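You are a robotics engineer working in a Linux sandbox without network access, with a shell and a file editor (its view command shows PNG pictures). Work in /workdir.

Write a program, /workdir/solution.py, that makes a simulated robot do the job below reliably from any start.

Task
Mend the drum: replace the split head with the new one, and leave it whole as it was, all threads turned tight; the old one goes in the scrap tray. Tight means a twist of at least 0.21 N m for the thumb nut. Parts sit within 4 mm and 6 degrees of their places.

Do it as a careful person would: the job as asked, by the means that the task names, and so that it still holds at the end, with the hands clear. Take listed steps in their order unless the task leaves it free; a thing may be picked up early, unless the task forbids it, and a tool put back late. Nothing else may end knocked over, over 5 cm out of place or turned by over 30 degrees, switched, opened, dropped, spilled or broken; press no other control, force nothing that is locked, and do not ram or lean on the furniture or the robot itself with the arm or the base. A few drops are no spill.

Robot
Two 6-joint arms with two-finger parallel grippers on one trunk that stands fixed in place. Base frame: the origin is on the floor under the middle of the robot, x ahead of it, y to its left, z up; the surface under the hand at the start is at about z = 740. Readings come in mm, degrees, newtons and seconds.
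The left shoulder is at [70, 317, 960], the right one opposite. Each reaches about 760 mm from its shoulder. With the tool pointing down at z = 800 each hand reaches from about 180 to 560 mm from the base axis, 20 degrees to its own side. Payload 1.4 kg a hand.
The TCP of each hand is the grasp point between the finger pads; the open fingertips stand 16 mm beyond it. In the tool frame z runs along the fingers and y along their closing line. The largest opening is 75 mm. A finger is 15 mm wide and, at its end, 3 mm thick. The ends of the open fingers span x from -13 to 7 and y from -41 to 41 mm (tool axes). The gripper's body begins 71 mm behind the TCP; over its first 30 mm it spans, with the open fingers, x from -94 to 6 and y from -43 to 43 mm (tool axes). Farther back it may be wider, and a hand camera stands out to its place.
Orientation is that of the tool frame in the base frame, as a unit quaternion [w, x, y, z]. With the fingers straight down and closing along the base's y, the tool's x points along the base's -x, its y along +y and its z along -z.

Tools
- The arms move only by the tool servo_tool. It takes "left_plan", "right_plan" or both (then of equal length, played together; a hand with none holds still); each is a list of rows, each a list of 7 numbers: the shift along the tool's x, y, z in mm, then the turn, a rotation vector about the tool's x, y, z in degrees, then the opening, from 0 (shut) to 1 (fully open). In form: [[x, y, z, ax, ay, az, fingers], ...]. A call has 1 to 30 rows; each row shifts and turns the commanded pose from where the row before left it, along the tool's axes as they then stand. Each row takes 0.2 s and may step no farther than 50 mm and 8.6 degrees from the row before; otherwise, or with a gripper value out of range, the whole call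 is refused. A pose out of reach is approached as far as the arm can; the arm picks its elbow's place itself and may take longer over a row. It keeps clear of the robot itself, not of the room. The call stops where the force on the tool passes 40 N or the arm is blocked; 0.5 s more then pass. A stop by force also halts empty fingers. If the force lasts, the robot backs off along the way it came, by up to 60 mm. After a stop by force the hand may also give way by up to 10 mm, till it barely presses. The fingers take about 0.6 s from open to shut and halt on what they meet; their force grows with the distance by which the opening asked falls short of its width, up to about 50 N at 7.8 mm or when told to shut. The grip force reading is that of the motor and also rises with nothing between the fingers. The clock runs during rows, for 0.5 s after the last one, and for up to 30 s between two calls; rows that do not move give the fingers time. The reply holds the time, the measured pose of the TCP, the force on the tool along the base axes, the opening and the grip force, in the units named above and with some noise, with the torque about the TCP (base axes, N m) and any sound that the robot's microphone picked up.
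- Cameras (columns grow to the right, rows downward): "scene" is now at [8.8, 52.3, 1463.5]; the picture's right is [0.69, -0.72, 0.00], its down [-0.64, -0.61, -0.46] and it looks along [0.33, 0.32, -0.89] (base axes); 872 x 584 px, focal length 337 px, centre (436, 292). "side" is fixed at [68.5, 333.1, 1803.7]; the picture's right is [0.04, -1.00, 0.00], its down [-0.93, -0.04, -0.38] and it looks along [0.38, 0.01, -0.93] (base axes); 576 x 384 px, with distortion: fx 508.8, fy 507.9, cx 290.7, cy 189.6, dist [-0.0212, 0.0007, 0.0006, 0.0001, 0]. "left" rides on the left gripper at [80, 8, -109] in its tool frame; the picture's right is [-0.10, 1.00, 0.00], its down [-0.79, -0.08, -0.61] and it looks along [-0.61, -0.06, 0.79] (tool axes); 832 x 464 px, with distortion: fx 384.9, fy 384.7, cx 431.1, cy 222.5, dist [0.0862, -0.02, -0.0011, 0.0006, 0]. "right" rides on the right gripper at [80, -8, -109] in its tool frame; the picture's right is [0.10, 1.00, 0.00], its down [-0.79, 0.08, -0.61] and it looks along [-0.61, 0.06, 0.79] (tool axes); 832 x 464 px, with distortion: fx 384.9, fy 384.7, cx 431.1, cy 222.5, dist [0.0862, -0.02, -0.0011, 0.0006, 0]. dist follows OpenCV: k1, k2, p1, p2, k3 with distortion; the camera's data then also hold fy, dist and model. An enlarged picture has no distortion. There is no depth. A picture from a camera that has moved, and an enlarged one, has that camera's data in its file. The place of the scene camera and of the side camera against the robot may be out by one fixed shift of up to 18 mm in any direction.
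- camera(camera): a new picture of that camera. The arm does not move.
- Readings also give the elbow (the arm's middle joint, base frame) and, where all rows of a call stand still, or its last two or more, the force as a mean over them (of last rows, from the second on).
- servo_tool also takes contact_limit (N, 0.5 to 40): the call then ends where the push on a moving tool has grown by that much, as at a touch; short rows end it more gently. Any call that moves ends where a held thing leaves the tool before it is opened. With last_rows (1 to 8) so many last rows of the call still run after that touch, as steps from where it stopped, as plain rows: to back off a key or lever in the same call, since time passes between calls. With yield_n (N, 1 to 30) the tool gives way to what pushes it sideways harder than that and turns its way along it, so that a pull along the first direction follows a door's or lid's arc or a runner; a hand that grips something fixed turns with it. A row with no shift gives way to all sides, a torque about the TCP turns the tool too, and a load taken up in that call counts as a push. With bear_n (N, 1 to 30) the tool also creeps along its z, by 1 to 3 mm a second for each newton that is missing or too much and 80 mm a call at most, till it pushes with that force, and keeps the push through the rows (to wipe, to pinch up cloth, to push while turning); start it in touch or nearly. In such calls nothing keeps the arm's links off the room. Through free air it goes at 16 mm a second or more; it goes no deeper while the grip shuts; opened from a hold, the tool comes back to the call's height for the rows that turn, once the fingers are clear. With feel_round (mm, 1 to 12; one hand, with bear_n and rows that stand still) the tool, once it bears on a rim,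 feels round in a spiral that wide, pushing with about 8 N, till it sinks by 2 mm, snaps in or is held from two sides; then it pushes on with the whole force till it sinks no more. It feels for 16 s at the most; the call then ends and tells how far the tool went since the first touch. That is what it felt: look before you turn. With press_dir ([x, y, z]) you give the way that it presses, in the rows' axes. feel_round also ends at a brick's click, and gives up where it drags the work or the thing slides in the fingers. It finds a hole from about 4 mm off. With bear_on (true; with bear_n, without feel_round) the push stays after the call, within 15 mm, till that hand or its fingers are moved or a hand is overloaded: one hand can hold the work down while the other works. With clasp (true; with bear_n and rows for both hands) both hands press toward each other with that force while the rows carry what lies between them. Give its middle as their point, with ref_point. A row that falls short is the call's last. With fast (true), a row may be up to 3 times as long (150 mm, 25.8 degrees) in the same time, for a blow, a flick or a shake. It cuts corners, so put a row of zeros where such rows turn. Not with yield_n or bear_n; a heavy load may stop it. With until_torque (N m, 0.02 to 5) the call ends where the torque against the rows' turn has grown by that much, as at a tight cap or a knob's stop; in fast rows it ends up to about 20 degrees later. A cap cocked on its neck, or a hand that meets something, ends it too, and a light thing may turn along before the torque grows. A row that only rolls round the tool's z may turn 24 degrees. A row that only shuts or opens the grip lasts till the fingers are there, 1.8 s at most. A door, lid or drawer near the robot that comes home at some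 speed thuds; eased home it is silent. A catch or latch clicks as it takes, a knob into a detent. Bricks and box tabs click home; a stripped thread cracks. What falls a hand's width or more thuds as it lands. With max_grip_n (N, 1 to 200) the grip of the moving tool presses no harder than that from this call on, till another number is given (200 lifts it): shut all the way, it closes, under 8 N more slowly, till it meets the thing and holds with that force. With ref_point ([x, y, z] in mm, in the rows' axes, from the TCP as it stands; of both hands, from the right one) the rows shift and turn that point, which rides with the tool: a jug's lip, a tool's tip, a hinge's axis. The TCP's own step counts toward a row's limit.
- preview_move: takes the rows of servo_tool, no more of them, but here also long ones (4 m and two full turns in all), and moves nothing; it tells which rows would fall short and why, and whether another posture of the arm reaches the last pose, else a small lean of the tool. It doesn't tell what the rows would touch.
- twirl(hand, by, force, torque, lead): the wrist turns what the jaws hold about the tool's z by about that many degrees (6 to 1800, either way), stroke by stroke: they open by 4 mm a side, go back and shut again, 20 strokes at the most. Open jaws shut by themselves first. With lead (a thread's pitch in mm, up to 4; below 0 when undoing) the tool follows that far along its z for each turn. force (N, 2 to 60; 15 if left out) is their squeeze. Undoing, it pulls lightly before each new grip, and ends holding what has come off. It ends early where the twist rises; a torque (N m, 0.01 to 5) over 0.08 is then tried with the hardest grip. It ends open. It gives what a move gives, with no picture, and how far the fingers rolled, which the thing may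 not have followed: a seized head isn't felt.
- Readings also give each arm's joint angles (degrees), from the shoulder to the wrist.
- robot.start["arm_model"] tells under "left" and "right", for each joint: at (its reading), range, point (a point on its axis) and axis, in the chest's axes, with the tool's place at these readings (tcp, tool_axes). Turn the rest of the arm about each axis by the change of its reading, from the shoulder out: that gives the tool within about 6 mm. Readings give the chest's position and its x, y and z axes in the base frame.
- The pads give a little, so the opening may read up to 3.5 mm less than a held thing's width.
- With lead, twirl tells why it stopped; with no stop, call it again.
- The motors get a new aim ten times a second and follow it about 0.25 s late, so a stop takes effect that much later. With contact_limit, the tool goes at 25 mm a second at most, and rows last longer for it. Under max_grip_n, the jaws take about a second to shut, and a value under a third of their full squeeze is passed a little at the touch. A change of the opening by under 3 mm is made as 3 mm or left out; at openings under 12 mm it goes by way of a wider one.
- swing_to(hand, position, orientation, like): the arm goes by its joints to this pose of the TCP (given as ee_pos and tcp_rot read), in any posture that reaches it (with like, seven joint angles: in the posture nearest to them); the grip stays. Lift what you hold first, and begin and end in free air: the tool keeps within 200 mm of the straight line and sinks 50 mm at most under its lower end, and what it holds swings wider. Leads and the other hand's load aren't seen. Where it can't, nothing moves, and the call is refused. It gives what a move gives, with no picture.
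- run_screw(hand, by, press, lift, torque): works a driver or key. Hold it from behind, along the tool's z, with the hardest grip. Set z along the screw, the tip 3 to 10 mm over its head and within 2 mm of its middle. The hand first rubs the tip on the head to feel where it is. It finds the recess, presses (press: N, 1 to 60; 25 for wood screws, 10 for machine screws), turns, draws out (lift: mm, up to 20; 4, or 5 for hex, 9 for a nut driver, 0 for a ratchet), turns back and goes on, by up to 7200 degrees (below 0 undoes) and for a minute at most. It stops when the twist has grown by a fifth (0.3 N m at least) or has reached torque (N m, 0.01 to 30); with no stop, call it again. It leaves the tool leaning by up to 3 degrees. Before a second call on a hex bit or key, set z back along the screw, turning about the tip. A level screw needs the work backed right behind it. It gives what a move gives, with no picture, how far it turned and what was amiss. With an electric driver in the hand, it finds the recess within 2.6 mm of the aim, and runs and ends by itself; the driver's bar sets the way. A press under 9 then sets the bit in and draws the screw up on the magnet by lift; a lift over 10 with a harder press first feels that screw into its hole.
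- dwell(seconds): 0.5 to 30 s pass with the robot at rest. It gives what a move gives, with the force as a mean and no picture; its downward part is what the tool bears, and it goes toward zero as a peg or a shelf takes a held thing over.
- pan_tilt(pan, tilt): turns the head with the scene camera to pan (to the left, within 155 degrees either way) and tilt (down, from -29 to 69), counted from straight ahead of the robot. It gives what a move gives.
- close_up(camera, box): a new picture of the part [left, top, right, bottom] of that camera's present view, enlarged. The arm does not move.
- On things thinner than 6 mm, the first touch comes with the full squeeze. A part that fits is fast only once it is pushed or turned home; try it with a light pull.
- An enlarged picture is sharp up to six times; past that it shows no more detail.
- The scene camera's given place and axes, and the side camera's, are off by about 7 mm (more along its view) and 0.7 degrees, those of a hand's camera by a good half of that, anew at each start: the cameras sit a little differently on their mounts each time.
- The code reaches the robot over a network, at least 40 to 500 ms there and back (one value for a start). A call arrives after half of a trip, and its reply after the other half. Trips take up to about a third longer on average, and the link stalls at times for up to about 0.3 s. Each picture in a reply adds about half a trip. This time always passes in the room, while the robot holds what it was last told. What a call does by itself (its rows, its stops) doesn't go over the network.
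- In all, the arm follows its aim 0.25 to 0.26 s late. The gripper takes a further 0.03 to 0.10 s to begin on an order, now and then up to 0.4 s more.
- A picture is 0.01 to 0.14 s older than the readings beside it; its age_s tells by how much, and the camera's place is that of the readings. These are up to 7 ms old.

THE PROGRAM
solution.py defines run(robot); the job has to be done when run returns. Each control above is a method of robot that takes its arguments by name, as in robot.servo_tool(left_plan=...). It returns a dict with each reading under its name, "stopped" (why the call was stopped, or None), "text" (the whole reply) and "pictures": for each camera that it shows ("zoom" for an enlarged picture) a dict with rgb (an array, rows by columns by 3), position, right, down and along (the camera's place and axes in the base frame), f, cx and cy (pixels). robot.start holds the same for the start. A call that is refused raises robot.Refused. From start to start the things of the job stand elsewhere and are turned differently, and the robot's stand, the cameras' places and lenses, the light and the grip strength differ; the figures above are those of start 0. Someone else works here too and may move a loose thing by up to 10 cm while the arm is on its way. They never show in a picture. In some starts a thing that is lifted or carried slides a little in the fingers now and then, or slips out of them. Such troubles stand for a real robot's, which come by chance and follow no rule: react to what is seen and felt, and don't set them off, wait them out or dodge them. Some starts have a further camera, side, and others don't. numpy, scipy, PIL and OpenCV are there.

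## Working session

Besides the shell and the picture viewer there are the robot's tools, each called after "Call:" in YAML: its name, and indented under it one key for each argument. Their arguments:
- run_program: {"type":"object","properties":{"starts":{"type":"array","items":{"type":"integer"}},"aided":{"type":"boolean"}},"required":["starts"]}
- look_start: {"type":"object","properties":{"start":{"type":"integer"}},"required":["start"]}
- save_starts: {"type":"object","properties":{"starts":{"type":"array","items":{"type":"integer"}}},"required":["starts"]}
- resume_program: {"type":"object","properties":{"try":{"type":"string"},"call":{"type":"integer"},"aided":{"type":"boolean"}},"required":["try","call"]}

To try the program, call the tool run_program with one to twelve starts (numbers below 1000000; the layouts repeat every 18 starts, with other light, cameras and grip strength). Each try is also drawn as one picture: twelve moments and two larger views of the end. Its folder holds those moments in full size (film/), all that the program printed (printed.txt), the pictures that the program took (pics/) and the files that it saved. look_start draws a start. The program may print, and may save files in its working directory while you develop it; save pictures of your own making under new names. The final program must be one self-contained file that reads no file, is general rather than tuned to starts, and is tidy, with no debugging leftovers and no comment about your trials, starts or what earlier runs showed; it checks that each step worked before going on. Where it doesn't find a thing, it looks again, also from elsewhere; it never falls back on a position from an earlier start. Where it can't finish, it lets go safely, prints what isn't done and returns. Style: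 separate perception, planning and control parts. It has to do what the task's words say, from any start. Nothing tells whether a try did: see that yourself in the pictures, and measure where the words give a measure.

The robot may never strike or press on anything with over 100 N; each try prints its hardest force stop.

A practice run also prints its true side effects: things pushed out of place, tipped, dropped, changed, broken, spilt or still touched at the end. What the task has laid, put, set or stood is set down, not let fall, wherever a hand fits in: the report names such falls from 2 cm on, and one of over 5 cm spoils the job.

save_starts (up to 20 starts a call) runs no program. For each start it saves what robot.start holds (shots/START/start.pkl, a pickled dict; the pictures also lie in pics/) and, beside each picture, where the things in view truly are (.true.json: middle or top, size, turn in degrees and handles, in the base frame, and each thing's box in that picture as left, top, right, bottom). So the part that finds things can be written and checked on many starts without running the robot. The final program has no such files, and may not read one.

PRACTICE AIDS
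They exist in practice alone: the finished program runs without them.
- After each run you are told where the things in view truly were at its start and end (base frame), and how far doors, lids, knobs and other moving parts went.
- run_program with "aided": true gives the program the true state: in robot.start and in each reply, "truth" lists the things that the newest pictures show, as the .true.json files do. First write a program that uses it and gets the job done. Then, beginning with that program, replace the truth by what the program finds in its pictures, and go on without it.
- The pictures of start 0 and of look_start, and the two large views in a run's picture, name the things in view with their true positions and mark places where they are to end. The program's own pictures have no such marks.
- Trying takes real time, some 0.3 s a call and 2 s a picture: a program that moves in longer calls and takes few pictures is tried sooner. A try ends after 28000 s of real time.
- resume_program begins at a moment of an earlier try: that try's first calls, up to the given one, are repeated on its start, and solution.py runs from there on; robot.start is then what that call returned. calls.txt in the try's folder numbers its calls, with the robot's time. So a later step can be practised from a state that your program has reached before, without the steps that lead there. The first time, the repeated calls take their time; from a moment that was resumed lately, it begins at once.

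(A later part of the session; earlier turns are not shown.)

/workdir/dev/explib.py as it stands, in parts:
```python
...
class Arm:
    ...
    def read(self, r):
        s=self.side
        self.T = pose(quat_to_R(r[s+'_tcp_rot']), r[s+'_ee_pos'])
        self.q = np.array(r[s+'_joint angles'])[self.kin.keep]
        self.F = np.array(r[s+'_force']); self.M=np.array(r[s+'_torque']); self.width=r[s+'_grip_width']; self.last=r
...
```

```bash
cd /workdir && cat src/20_shapes.py src/30_estimate.py
```

```text
# ======================================================================================
# Perception: the shapes of the parts
# ======================================================================================

TABLE = 740.0
ROD_CIRCLE, ROD_TOP = 99.0, 86.0
HEAD_SEAT, HOOP_SEAT, NUT_SEAT = 60.8, 68.8, 71.8       # undersides of the parts above the table
HEAD_RADIUS, HEAD_HEIGHT = 84.5, 16.0
HOOP_WALL, HOOP_HEIGHT = 82.6, 24.0
NUT_HEIGHT, KNOB_RADIUS, KNOB_FOOT = 37.2, 14.1, 23.3
RIM, FLANGE, EAR, KNOB, BARREL, FILM, RING, ROD, LUG, SHELL = range(10)
QUARTERS = [turn(z=90 * i) for i in range(4)]


class Group:
    """Shapes that move as one; the muted ones only hide the others."""

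    def __init__(self, parts, muted=()):
        self.parts, self.muted = list(parts), list(muted)

    def edges(self, eye):
        return np.vstack([moved_rows(T, shape.edges(apply(inv(T), eye))) for shape, T in self.parts])

    def hides(self, P, eye):
        hidden = np.zeros(len(P), bool)
        for shape, T in self.parts + self.muted:
            hidden |= shape.hides(apply(inv(T), P), apply(inv(T), eye))
        return hidden


class Nut:
    """Thumb nut; the origin is the middle of the barrel's open end."""

    def edges(self, eye):
        r = KNOB_RADIUS
        knob = [(r - 1, KNOB_FOOT), (r, KNOB_FOOT + 1), (r, NUT_HEIGHT - 2.1), (r - 2.1, NUT_HEIGHT)]
        return np.vstack([outline(knob, eye, 1.5, dark=1, tag=KNOB),
                          outline([(6.6, 0), (6.6, KNOB_FOOT)], eye, 1.5, tag=BARREL, ends=(True, False))])

    def hides(self, P, eye):
        return (behind_cylinder(P, eye, 13.2, KNOB_FOOT + 0.5, NUT_HEIGHT - 1.5)
                | behind_cylinder(P, eye, 6.2, 0.3, KNOB_FOOT))


class Hoop:
    """Hoop with four ears; the origin is the middle of its underside."""

    def __init__(self):
        ear = polyline([(89, -10, 3), (109, -10, 3), (109, 10, 3), (89, 10, 3)], tag=EAR)
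        self.rows = np.vstack([circle(81.1, HOOP_HEIGHT, dark=(1, 0), tag=RIM),
                               circle(84.1, HOOP_HEIGHT, dark=(-1, 0), tag=RIM),
                               circle(89, 3, 5, tag=FLANGE), circle(89, 0, 5, tag=FLANGE),
                               *(moved_rows(T, ear) for T in QUARTERS)])

    def edges(self, eye):
        return self.rows

    def hides(self, P, eye):
        hidden = np.zeros(len(P), bool)
        for r, z0, z1 in ((81.6, 0, 23.5), (83.6, 0, 23.5), (86, 0.4, 2.6), (88.4, 0.4, 2.6)):
            hidden |= behind_cylinder(P, eye, r, z0, z1, hollow=True)
        for T in QUARTERS:
            hidden |= behind_box(apply(T, P), apply(T, eye), (85, -9.6, 0.4), (108.6, 9.6, 2.6))
        return hidden


class Head:
    """Drum head: a film over a ring; the origin is the middle of the ring's underside."""

    def __init__(self):
        self.rows = np.vstack([circle(78.9, HEAD_HEIGHT, dark=(1, -1), tag=FILM),
                               circle(HEAD_RADIUS, 8, 4, tag=RING), circle(HEAD_RADIUS, 0, 4, tag=RING)])

    def edges(self, eye):
        return self.rows

    def hides(self, P, eye):
        return behind_cylinder(P, eye, 78.4, 1, HEAD_HEIGHT - 0.3) | behind_cylinder(P, eye, 84, 0.3, 7.7)


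class Shell:
    """Drum shell with its foot, lugs and rods; the origin is on the table under its middle."""

    def edges(self, eye):
        rows = [circle(84, 0, 5, dark=(-1, 0), tag=SHELL)]
        for T in QUARTERS:
            at = T @ shift(ROD_CIRCLE)
            rows.append(moved_rows(at, outline([(3, 46), (3, ROD_TOP)], apply(inv(at), eye), tag=ROD, ends=(False, True))))
        return np.vstack(rows)

    def hides(self, P, eye):
        hidden = behind_cylinder(P, eye, 75.5, 0, 74.5) | behind_cylinder(P, eye, 83.5, 0.3, 5)
        for T in QUARTERS:
            hidden |= behind_box(apply(T, P), apply(T, eye), (76, -6.5, 24), (105, 6.5, 44))
        return hidden


class Fingers:
    """Both fingers at an opening, in the tool's frame."""

    SECTIONS = ((16, -5, 2.7), (1.5, -18, 5.2), (-11, -27, 7.4), (-48, -62, 22.4), (-62, -94, 22.8))  # z, -x end, thickness

    def __init__(self, width):
        self.half = width / 2

    def edges(self, eye):
        rows = []
        for s in (-1, 1):
            back = [(6, s * (self.half + t), z) for z, _, t in self.SECTIONS[:4]]
            face = [(x, s * self.half, z) for z, x in ((16, 6), (16, -5), (1.5, -18))]
            rows += [polyline(back, 1.0, dark=(0, -s, 0)), polyline(face, 1.5, dark=(0, s, 0)),
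                     polyline([(6, s * self.half, 16), back[0]], 0.4, dark=(0, 0, -1), tag=1)]
        return np.vstack(rows)

    def hides(self, P, eye):
        return np.zeros(len(P), bool)

    def hulls(self):
        """Convex pieces that together hold the fingers and the gripper's body."""
        out = [np.array([(x, y, z) for x in (6, -94) for y in (-62, 62) for z in (-61, -85)], float)]
        for s in (-1, 1):
            corners = [[(x, s * (self.half + y), z) for x in (6, x0) for y in (0, t)] for z, x0, t in self.SECTIONS]
            out += [np.array(a + b, float) for a, b in zip(corners[:-1], corners[1:])]
        return out


NUT, HOOP, HEAD, BARE_SHELL = Nut(), Hoop(), Head(), Shell()


def rod_pose(i, height=0.0):
    return QUARTERS[i] @ shift(ROD_CIRCLE, 0, height)


def drum_shape(head=True, hoop=True, nuts=(), unsure=()):
    """The drum with the parts that are on it; unsure parts (shape, pose) only hide the others."""
    parts = [(BARE_SHELL, np.eye(4))] + [(NUT, rod_pose(i, NUT_SEAT)) for i in nuts]
    parts += [(HEAD, shift(z=HEAD_SEAT))] * head + [(HOOP, shift(z=HOOP_SEAT))] * hoop
    return Group(parts, unsure)


# ======================================================================================
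# Perception: where the hands and the things truly are
# ======================================================================================

class Estimator:
    """Kalman filter over each arm's errors and the places (x, y, yaw) of things that stand level.
    An arm's errors: joint offsets, a shift and turn of its base, of its hand, and the joints' play."""

    JOINTS, BASE, HAND, PLAY, SIZE = slice(0, 6), slice(6, 12), slice(12, 18), slice(18, 24), 24
    PLAY_SIZE = np.array([0.1, 0.04, 0.04, 0.08, 0.08, 0.08])
    PRIOR = np.r_[1.5, 1.5, 1.5, 4, 4, 3, 6, 6, 6, 1.2, 1.2, 1, 4, 4, 4, 1.5, 1.5, 2, PLAY_SIZE]
    PICTURE_NOISE = np.diag(np.array([0.12, 0.12, 0.12, 0.05, 0.05, 0.05]) ** 2)

    def __init__(self):
        self.x, self.P = np.zeros(0), np.zeros((0, 0))
        self.slots, self.kin = {}, {}

    def _slot(self, name, value, sigma):
        if name not in self.slots:
            self.slots[name] = np.arange(len(self.x), len(self.x) + len(value))
            self.x, self.P = np.pad(self.x, (0, len(value))), np.pad(self.P, (0, len(value)))
        i = self.slots[name]
        self.x[i], self.P[i], self.P[:, i] = value, 0, 0
        self.P[i, i] = np.square(sigma)

    def add_arm(self, side, kin):
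        """The errors are large in angle but leave the fingertips near their read place, which ties them together."""
        self.kin[side] = kin
        self._slot(side, np.zeros(self.SIZE), self.PRIOR)
        q, i = np.array([0, 25, -10, 70, 0, 0.0]), self.slots[side]
        H = self._jacobian(lambda x: self.tool(side, q, x), self.x, i)[:3]
        gain = self.P @ H.T @ np.linalg.inv(H @ self.P @ H.T + 10 ** 2 * np.eye(3))
        self.P -= gain @ H @ self.P

    def put(self, name, T, sigma=(10, 10, 5)):
        self._slot(name, [T[0, 3], T[1, 3], heading(T[:, 0])], sigma)

    def doubt(self, name, mm, degrees):
        i = self.slots[name]
        self.P[i, i] += np.square([mm, mm, degrees])

    def place(self, name, height=0.0, x=None):
        px, py, yaw = (self.x if x is None else x)[self.slots[name]]
        return upright(px, py, TABLE + height, yaw)

    def _errors(self, side, x=None):
        e = (self.x if x is None else x)[self.slots[side]]
        at = shift(*self.kin[side].base)
        return e[self.JOINTS] + e[self.PLAY], at @ twist(e[self.BASE]) @ inv(at), twist(e[self.HAND])

    def tool(self, side, q, x=None):
        """True tool pose at read joint values."""
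        offsets, base, hand = self._errors(side, x)
        return base @ self.kin[side].forward(q + offsets) @ hand

    def joints(self, side, T):
        """Read joint values that put the tool truly at T."""
        offsets, base, hand = self._errors(side)
        return self.kin[side].inverse(inv(base) @ T @ inv(hand)) - offsets

    def arm_moved(self, side, change):
        """The play in a joint is forgotten as the joint moves, and the other errors drift a little."""
        i = self.slots[side]
        keep = np.exp(-np.abs(change) / 3.0)
        play = i[self.PLAY]
        self.x[play] *= keep
        self.P[play] *= keep[:, None]
        self.P[:, play] *= keep
        self.P[play, play] += self.PLAY_SIZE ** 2 * (1 - keep ** 2)
        self.P[i[self.JOINTS], i[self.JOINTS]] += 0.02 ** 2 * min(np.abs(change).max() / 45, 1)

    @staticmethod
    def _jacobian(function, x, indices):
        H, back = np.zeros((6, len(x))), inv(function(x))
        for i in indices:
            step = x.copy()
            step[i] += 0.01
            D = back @ function(step)
            H[:, i] = np.r_[D[:3, 3], np.degrees([D[2, 1], D[0, 2], D[1, 0]])] / 0.01
        return H

    def _view(self, side, q, mount, name, height):
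        def seen(x):
            return inv(self.tool(side, q, x) @ mount) @ self.place(name, height, x)
        return seen, np.r_[self.slots[side], self.slots[name]]

    def expect(self, side, q, mount, name, height=0.0):
        """Pose and covariance of a thing in the frame of a hand's camera."""
        seen, indices = self._view(side, q, mount, name, height)
        H = self._jacobian(seen, self.x, indices)
        return seen(self.x), H @ self.P @ H.T + self.PICTURE_NOISE

    def observe(self, side, q, mount, name, height, fit):
        """Take in a fit that was made with expect's result as its prior."""
        seen, indices = self._view(side, q, mount, name, height)
        x = self.x
        for _ in range(3):
            H = self._jacobian(seen, x, indices)
            precision = np.linalg.inv(H @ self.P @ H.T + self.PICTURE_NOISE)
            gain = self.P @ H.T @ precision
            x = self.x + gain @ (untwist(inv(seen(x)) @ fit.T) + H @ (x - self.x))
        self.x = x
        self.P = self.P - gain @ H @ self.P + gain @ np.linalg.inv(fit.info + precision) @ gain.T
        self.P = (self.P + self.P.T) / 2
```

```bash
cd /workdir && cat src/50_arm.py dev/devlib.py dev/explib2.py
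```

```text
# ======================================================================================
# Control: one arm
# ======================================================================================

class Arm:
    """Moves a hand to true poses: it undoes the estimated errors and leads each joint by its friction."""

    FRICTION = np.array([0.25, 0.6, 0.7, 0.4, 0.35, 0.35])
    FULL_WIDTH = 75.0

    def __init__(self, robot, side, estimator):
        self.robot, self.side, self.estimator = robot, side, estimator
        self.kin = Kinematics(robot.start, side)
        estimator.add_arm(side, self.kin)
        self.q = None
        self._read(robot.start)
        self.command, self.aim, self.way = self.q.copy(), self.q.copy(), np.zeros(6)
        self.friction, self.sag = self.FRICTION.copy(), np.zeros(6)
        self.opening = self.width
        self.given_mounts = [inv(self.kin.forward(self.q)) @ Picture(robot.start["pictures"][side]).pose]
        self.mount = self.given_mounts[0]

    def _read(self, reply):
        name = self.side + "_"
        R = Rotation.from_quat(reply[name + "tcp_rot"], scalar_first=True).as_matrix()
        q = self.kin.inverse(pose(R, reply[name + "ee_pos"]))
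        if self.q is not None:
            self.estimator.arm_moved(self.side, q - self.q)
        self.q, self.reply = q, reply
        self.force = np.array(reply.get(name + "mean force", reply[name + "force"]))
        self.torque = np.array(reply[name + "torque"])
        self.width = reply[name + "grip_width"]

    @property
    def tool(self):
        return self.estimator.tool(self.side, self.q)

    @property
    def camera(self):
        return self.tool @ self.mount

    def joints(self, T):
        return self.estimator.joints(self.side, T)

    def reaches(self, T, margin=2.0):
        return self.kin.margin(self.joints(T)) > margin

    def picture(self, box=None, masked=True):
        """A picture from the hand's camera, and the joint values at that moment."""
        if box is None:
            pic = Picture(self.robot.camera(camera=self.side)["pictures"][self.side])
        else:
            pic = Picture(self.robot.close_up(camera=self.side, box=[int(v) for v in box])["pictures"]["zoom"])
        first = self.given_mounts[0]
        self.given_mounts.append(inv(self.kin.forward(self.q)) @ pic.pose)
        given = first @ twist(np.median([untwist(inv(first) @ T) for T in self.given_mounts], axis=0))
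        self.q = self.kin.inverse(pic.pose @ inv(given))
        if masked:
            for hull in Fingers(self.width).hulls():
                pic.block(apply(inv(self.mount), hull))
        return pic

    def _send(self, commands, openings, **options):
        """Play commanded joint values as rows; returns why the robot stopped early, or None."""
        most = 3.0 if options.get("fast") else 1.0
        rows, ends, at = [], [], self.kin.forward(self.command)
        for q, opening in zip(commands, openings):
            goal = self.kin.forward(q)
            step = untwist(inv(at) @ goal)
            count = int(max(np.linalg.norm(step[:3]) / 49, np.linalg.norm(step[3:]) / 8.55) / most) + 1
            for k in range(count, 0, -1):
                step = np.round(untwist(inv(at) @ goal) / k, 8)
                at = at @ twist(step)
                rows.append([*step.tolist(), float(np.clip(opening / self.FULL_WIDTH, 0, 1))])
                ends.append((at, opening))
        for i in range(0, len(rows), 30):
            self._read(self.robot.servo_tool(**{self.side + "_plan": rows[i:i + 30]}, **options))
            at, self.opening = ends[min(i + 30, len(rows)) - 1]
            self.command = self.kin.inverse(at)
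            if self.reply["stopped"] or "out of reach" in self.reply["text"]:
                self.command, self.aim = self.q + self.sag, self.q.copy()
                return self.reply["stopped"] or "out of reach"
        return None

    def play(self, path, openings=None, free=False, **options):
        """Follow read joint values, each joint led by its friction in the way that it is going.
        A move through free air also tells how large that friction is."""
        commands, trailing, run = [], self.q.copy() if free else self.aim.copy(), np.zeros(6)
        for q in path:
            way = np.where(np.abs(q - trailing) > 0.03, np.sign(q - trailing), self.way)
            run = np.where(way == self.way, run, 0) + 0.7 * np.abs(q - trailing)
            trailing += 0.7 * (q - trailing)
            self.way, self.aim = way, q
            commands.append(q + self.sag + way * self.friction)
        stopped = self._send(commands, [self.opening] * len(path) if openings is None else openings, **options)
        if free and not stopped:
            short = np.clip(self.aim - self.q, -0.6, 0.6) * (run > 0.8)
            self.sag = self.sag + 0.15 * short
            self.friction = np.clip(self.friction + 0.15 * short * self.way, 0.3 * self.FRICTION, 3 * self.FRICTION)
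        return stopped

    def line(self, T, step=25.0, angle=6.0):
        """Read joint values along the straight way to a true pose."""
        start = self.estimator.tool(self.side, self.aim)
        move = untwist(inv(start) @ T)
        count = int(max(np.linalg.norm(move[:3]) / step, np.linalg.norm(move[3:]) / angle)) + 1
        return list(self.joints(np.array([between(start, T, (k + 1) / count) for k in range(count)])))

    def glide(self, T, step=25.0, angle=6.0, rest=1, **options):
        """Go straight to a true pose."""
        path = self.line(T, step, angle)
        return self.play(path + path[-1:] * rest, **options)

    def swing(self, goal, step=35.0, angle=7.5, rest=1, opening=None):
        """Go by the joints to read joint values, starting and ending gently."""
        poses = self.kin.forward(np.linspace(self.aim, goal, 9))
        moves = np.array([untwist(inv(a) @ b) for a, b in zip(poses[:-1], poses[1:])])
        count = int(8 * max(np.linalg.norm(moves[:, :3], axis=1).max() / step,
                            np.linalg.norm(moves[:, 3:], axis=1).max() / angle)) + 2
        speed = np.minimum(np.minimum(np.arange(count), np.arange(count)[::-1]) + 1, 2.0)
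        path = [self.aim + share * (goal - self.aim) for share in np.cumsum(speed) / speed.sum()] + [goal] * rest
        return self.play(path, None if opening is None else [opening] * len(path), free=True)

    def settle(self, T, tolerance=0.5, tries=5, point=(0, 0, 0)):
        """Nudge the joints that stick until a point of the hand is where the true pose T has it.
        The wrist is left alone once it is nearly right; returns the distance that is left."""
        def miss(q):
            return apply(T, point) - apply(self.estimator.tool(self.side, q), point)

        for k in range(tries):
            error = self.joints(T) - self.q
            wrist = np.abs(np.r_[error[1:4].sum(), error[4:]]) > 0.45
            if np.linalg.norm(miss(self.q)) < tolerance and not wrist.any():
                break
            error[3:] *= wrist & (k < tries - 2)
            J = np.column_stack([(miss(self.q) - miss(self.q + 0.01 * axis)) / 0.01 for axis in np.eye(6)])
            error[:3] = np.linalg.solve(J[:, :3].T @ J[:, :3] + 0.3 * np.eye(3),
                                        J[:, :3].T @ (miss(self.q) - J[:, 3:] @ error[3:]))
            nudge = np.abs(error) * np.r_[np.linalg.norm(J[:, :3], axis=0), 9, 9, 9] > 0.45 * tolerance
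            way = np.sign(error)
            lead = np.clip((self.command - self.q - self.sag) * way, 0.7 * self.friction, 2.5 * self.friction)
            self.way = np.where(nudge, way, self.way)
            self._send([np.where(nudge, self.q + error + self.sag + way * lead, self.command)] * 2, [self.opening] * 2)
            note('     settle', miss(self.q), error * nudge, self.command - self.q)  #DBG
        self.aim = self.q.copy()
        return float(np.linalg.norm(miss(self.q)))

    def grip(self, opening, **options):
        """Set the fingers' opening in mm with the arm at rest; returns the width that they reach."""
        self._send([self.command], [opening], **options)
        return self.width


# ---- development only
import pickle as _pickle, time as _time
np.set_printoptions(precision=2, suppress=True, linewidth=220)
LOG=[]; _notes=open('notes.txt','w')
def note(*a): print(*a,file=_notes,flush=True)
class Logged:
    def __init__(self, robot):
        self._r=robot; self.start=robot.start; self.Refused=robot.Refused; self.n=0; self.t0=_time.time(); self.truth=robot.start.get('truth')
        LOG.append(('start',{}, self._strip(robot.start)))
    def _strip(self,r):
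        o={k:v for k,v in r.items() if k!='pictures'}
        o['pictures']={c:{a:b for a,b in p.items() if a!='rgb'} for c,p in r.get('pictures',{}).items()}
        return o
    def __getattr__(self,name):
        f=getattr(self._r,name)
        def g(**kw):
            r=f(**kw); self.n+=1; Logged.count=self.n
            LOG.append((name,kw,self._strip(r)))
            self.truth=r.get('truth',self.truth)
            extra=[l for l in r['text'].split('\n') if not l.startswith(('left_','right_','t:','chest','head pan','left joints','right joints'))]
            if name not in ('camera','close_up') and (extra or r.get('stopped')): note('   #',self.n,name,r.get('stopped'),extra)
            return r
        return g
Logged.count=0
def dump(): _pickle.dump(LOG,open('log.pkl','wb'))
def draw(pic,shape,T,others=(),img=None,col=None):
    if img is None: img=np.ascontiguousarray(pic.rgb[...,::-1]).copy()
    rows,px,n,s=visible_edges(pic,shape,T,others)
    cols=[(0,0,255),(0,255,0),(255,0,0),(255,0,255),(255,255,0),(0,160,255)]
    for r,p in zip(rows,px):
        cv2.circle(img,tuple(np.rint(p*16).astype(int)),12,col or cols[int(r[9])%6],-1,cv2.LINE_AA,4)
    return img
def things(robot,name):
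    t=robot.truth; t=t['things'] if isinstance(t,dict) else t
    return [x for x in t if x['name']==name and 'centre' in x]
def show(arm,tag='',T=None):
    note(tag,'#',Logged.count,'t',arm.reply['t'],'p',arm.tool[:3,3].round(1),*(('miss',(arm.tool[:3,3]-T[:3,3]).round(1)) if T is not None else ()),'lead',(arm.command-arm.q).round(2),'F',arm.force.round(1),'M',arm.torque,'w',arm.width,arm.reply[arm.side+'_grip_force'])
def view_pose(arm,target,az,lean,dist,ang=24,roll=0):
    R=tool_turn(az,lean,roll)[:3,:3]; d=np.array([-np.sin(np.radians(ang)),0,np.cos(np.radians(ang))])
    return pose(R,np.array(target)-R@(arm.mount[:3,3]+dist*d))
def look(arm,name,shape,height=0.0,tag='',box=None,update=True,others=()):
    est=arm.estimator; pic=arm.picture(box)
    guess,cov=est.expect(arm.side,arm.q,arm.mount,name,height)
    t=_time.time(); fit=locate(pic,shape,guess,cov,others)
    note('look',tag,'#',Logged.count,'sup %.2f n %d surprise %.1f'%(fit.support,fit.count,fit.surprise),'d',untwist(inv(guess)@fit.T),'sig',np.sqrt(np.diag(cov)),'%.1fs'%(_time.time()-t))
    cv2.imwrite(f'o{Logged.count:04d}.jpg',draw(pic,shape,fit.T,others))
    if update and fit.support>0.25: est.observe(arm.side,arm.q,arm.mount,name,height,fit)
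    return fit
def cal_fingers(arm):
    pic=arm.picture(masked=False)
    fit=locate(pic,Fingers(arm.width),inv(arm.given_mounts[0]),np.diag(np.array([4,4,4,.3,.3,.3])**2))
    arm.mount=inv(fit.T); note('fingers',fit.support,untwist(arm.mount),untwist(arm.given_mounts[0]))
    cv2.imwrite(f'o{Logged.count:04d}.jpg',draw(pic,Fingers(arm.width),fit.T))
def calibrate(arm,shape):
    est=arm.estimator; C=est.place('drum')[:3,3]+[0,0,80]; az0=heading(C-arm.kin.base); first=True
    for az,lean,dist,roll in ((0,10,330,0),(45,15,270,0),(80,5,300,10),(0,35,250,0),(-45,15,270,0),(-80,5,300,-10),(-10,0,250,0)):
        T=view_pose(arm,C,az0+az,lean,dist,28,roll)
        if not arm.reaches(T,3): note('skip',az,lean); continue
        arm.swing(arm.joints(T),rest=2)
        if first: cal_fingers(arm); first=False
        look(arm,'drum',shape)
    note('errors',est.x[est.slots[arm.side]],est.x[est.slots['drum']])
def park(arm):
    s=1 if arm.side=='left' else -1
    az=heading(arm.tool[:3,3]-arm.kin.base)
    for a in (az,s*75):
        arm.swing(arm.kin.inverse(shift(*(arm.kin.base+225*direction(a)+[0,0,80]))@tool_turn(a,20)))
def nut_truth(robot,p):
    ns=things(robot,'thumb nut'); 
    n=min(ns,key=lambda n:flat_distance(n['centre'],p)) if ns else None
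    d=things(robot,'small drum shell')
    return (n['centre'],n['yaw'],n['tilt']) if n else None,(d[0]['centre'],d[0]['yaw']) if d else None
def checkpoint(name,est,arms,**extra):
    d=dict(est={k:v for k,v in est.__dict__.items() if k!='kin'},arms={a.side:{k:v for k,v in a.__dict__.items() if k not in('robot','estimator','kin','reply')} for a in arms},kin={a.side:a.kin.__dict__ for a in arms},extra=extra,count=Logged.count)
    _pickle.dump(d,open(f'ck_{name}.pkl','wb')); note('CHECKPOINT',name,Logged.count)
def restore(robot,path):
    d=_pickle.load(open(path,'rb')); est=Estimator(); est.__dict__.update(d['est']); arms=[]
    robot.n=Logged.count=d['count']
    for side in ('left','right'):
        k=Kinematics.__new__(Kinematics); k.__dict__.update(d['kin'][side]); est.kin[side]=k
        a=Arm.__new__(Arm); a.__dict__.update(d['arms'][side]); a.robot,a.estimator,a.kin,a.reply=robot,est,k,{'t':0,side+'_grip_force':0}; arms.append(a)
    return est,arms[0],arms[1],d['extra']
def run(robot):
    robot=Logged(robot)
    try: main(robot)
    finally: dump(); note('real',_time.time()-robot.t0)
def box_around(pic_or_arm,P,half):
    pic=pic_or_arm; c=pic.project(np.asarray(P,float)); c=np.clip(c,half,[pic.w-half,pic.h-half]); return [c[0]-half,c[1]-half,c[0]+half,c[1]+half]
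def held_nut(arm,guess_in_tool,sig=(4,.5,3,.5,4,.1),tag=''):
    pic=arm.picture([330,90,530,290])
    g=inv(arm.mount)@guess_in_tool@shift(z=30)
    shape=Group([(NUT,shift(z=-30))])
    A=np.zeros((6,6)); A[:3,:3]=A[3:,3:]=guess_in_tool[:3,:3].T
    fit=locate(pic,shape,g,A@np.diag(np.array(sig,float)**2)@A.T)
    N=arm.mount@fit.T@shift(z=-30)
    cv2.imwrite(f'o{Logged.count:04d}.jpg',draw(pic,shape,fit.T))
    W=arm.tool@N
    note('held',tag,'#',Logged.count,'sup %.2f n %d'%(fit.support,fit.count),'foot in tool',N[:3,3],'axis',N[:3,2],'world centre',apply(W,[0,0,18.6]),'tilt %.1f'%tilt_of(W),nut_truth(arm.robot,W[:3,3]))
    return N
def axis_of(T0,T1,z):
    D=T1@inv(T0); return np.linalg.solve(np.eye(2)-D[:2,:2],D[:2,3]+D[:2,2]*z)
```

View /workdir/view/a.png

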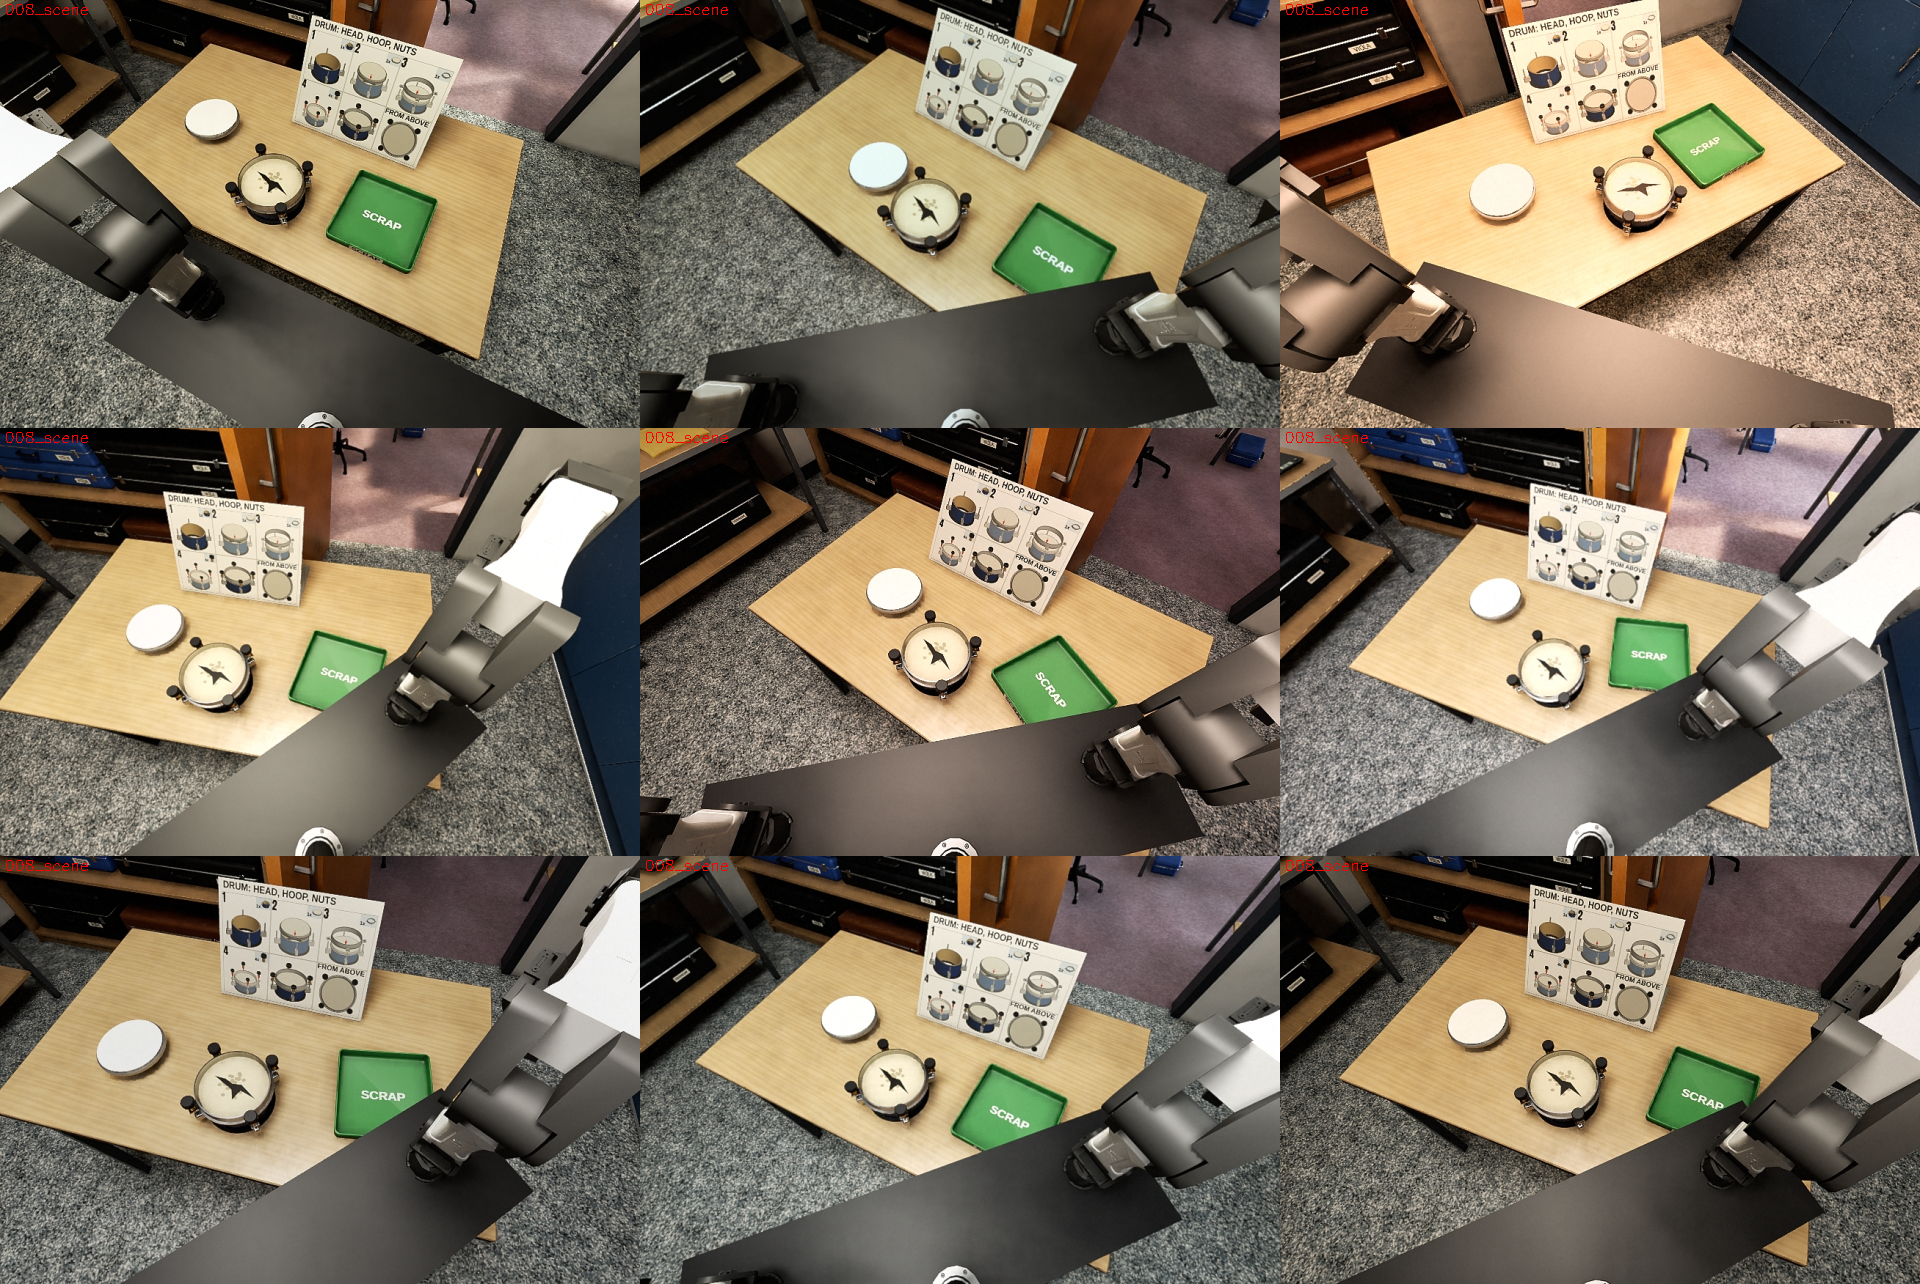

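```bash
cd /workdir && cat dev/e9.py dev/tools.py build.sh; cat > dev/s1.py <<'EOF'
import pickle,sys
exec(''.join(open(f'src/{f}').read() for f in ('00_geometry.py','10_edges.py','20_shapes.py')))
np.set_printoptions(precision=2, suppress=True, linewidth=220)
d=pickle.load(open('runs/013_start19/scene.pkl','rb'))
print({k:v for k,v in d[0][0].items() if k!='rgb'})
t=d[0][1]; t=t['things'] if isinstance(t,dict) else t
for x in t: print({k:v for k,v in x.items() if k not in('box',)})
EOF
python3 dev/s1.py | cut -c1-260
```

```text
def main(robot):
    est=Estimator(); L=Arm(robot,'left',est); R=Arm(robot,'right',est)
    park(R); park(L); out=[]
    pan=robot.start['head pan, tilt'][0]
    for p,t in ((pan,60),(pan+30,50),(pan-30,50)):
        robot.pan_tilt(pan=p,tilt=t); r=robot.camera(camera='scene'); out.append((r['pictures']['scene'],r['truth']))
    _pickle.dump(out,open('scene.pkl','wb'))
import json, pickle, glob, os
from PIL import Image
np.set_printoptions(precision=2, suppress=True, linewidth=200)
def load_pic(path):
    d=json.load(open(path[:-4]+'.json')); d['rgb']=np.array(Image.open(path).convert('RGB')); return d
def run_pics(run):
    """pictures of a run paired with the latest readings"""
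    log=pickle.load(open(run+'/log.pkl','rb')); files=sorted(f for f in glob.glob(run+'/pics/*.png') if not os.path.basename(f).startswith('000_'))
    out=[]; last=log[0][2]; i=0
    for name,kw,r in log[1:]:
        if 'left_ee_pos' in r: last=r
        if name in('camera','close_up'):
            out.append((files[i],kw['camera'],last,r)); i+=1
    return log,out
def draw(pic,shape,T,others=(),img=None,scale=1,col=None):
    if img is None: img=cv2.resize(np.ascontiguousarray(pic.rgb[...,::-1]),None,fx=scale,fy=scale,interpolation=cv2.INTER_CUBIC)
    rows,px,n,s=visible_edges(pic,shape,T,others)
    cols=[(0,0,255),(0,255,0),(255,0,0),(255,0,255),(255,255,0),(0,160,255)]
    for r,p in zip(rows,px):
        cv2.circle(img,tuple(np.rint(((p+.5)*scale-.5)*16).astype(int)),14,col or cols[int(r[9])%6],-1,cv2.LINE_AA,4)
    return img
#!/bin/bash
# usage: build.sh [dev files...]
cd /workdir; cat src/*.py "$@" > solution.py; python3 -c "import ast;ast.parse(open('solution.py').read())"
{'position': array([  32.5,  -14.3, 1466.9]), 'right': array([-0.18, -0.98,  0.  ]), 'down': array([-0.85,  0.16, -0.5 ]), 'along': array([ 0.49, -0.09, -0.87]), 'f': 413.8, 'cx': 436.0, 'cy': 292.0, 'age_s': 0.026}
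{'name': 'new head', 'centre': [609.0, 120.0, 779.0], 'size': [169.0, 169.0, 16.0], 'yaw': -131.0, 'tilt': 0, 'foot_top_z': [771.0, 787.0]}
{'name': 'drum hoop', 'centre': [417.0, 7.0, 821.0], 'size': [178.0, 178.0, 24.0], 'yaw': -135.0, 'tilt': 0, 'foot_top_z': [809.0, 833.0]}
{'name': 'thumb nut', 'centre': [417.0, -92.0, 831.0], 'size': [29.0, 29.0, 37.0], 'yaw': -135.0, 'tilt': 0, 'foot_top_z': [812.0, 849.0]}
{'name': 'thumb nut', 'centre': [516.0, 7.0, 831.0], 'size': [29.0, 29.0, 37.0], 'yaw': -135.0, 'tilt': 0, 'foot_top_z': [812.0, 849.0]}
{'name': 'thumb nut', 'centre': [417.0, 106.0, 831.0], 'size': [29.0, 29.0, 37.0], 'yaw': -135.0, 'tilt': 0, 'foot_top_z': [812.0, 849.0]}
{'name': 'thumb nut', 'centre': [318.0, 7.0, 831.0], 'size': [29.0, 29.0, 37.0], 'yaw': -135.0, 'tilt': 0, 'foot_top_z': [812.0, 849.0]}
{'name': 'split head', 'centre': [417.0, 7.0, 809.0], 'size': [169.0, 169.0, 16.0], 'yaw': -135.0, 'tilt': 0, 'foot_top_z': [801.0, 817.0]}
{'name': 'scrap tray', 'top': [258.0, -286.0, 744.0], 'size': [220.0, 220.0], 'yaw': -137.0}
{'name': 'scrap tray', 'centre': [258.0, -286.0, 755.0], 'size': [230.0, 230.0, 30.0], 'yaw': -137.0, 'tilt': 0, 'foot_top_z': [740.0, 770.0]}
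```

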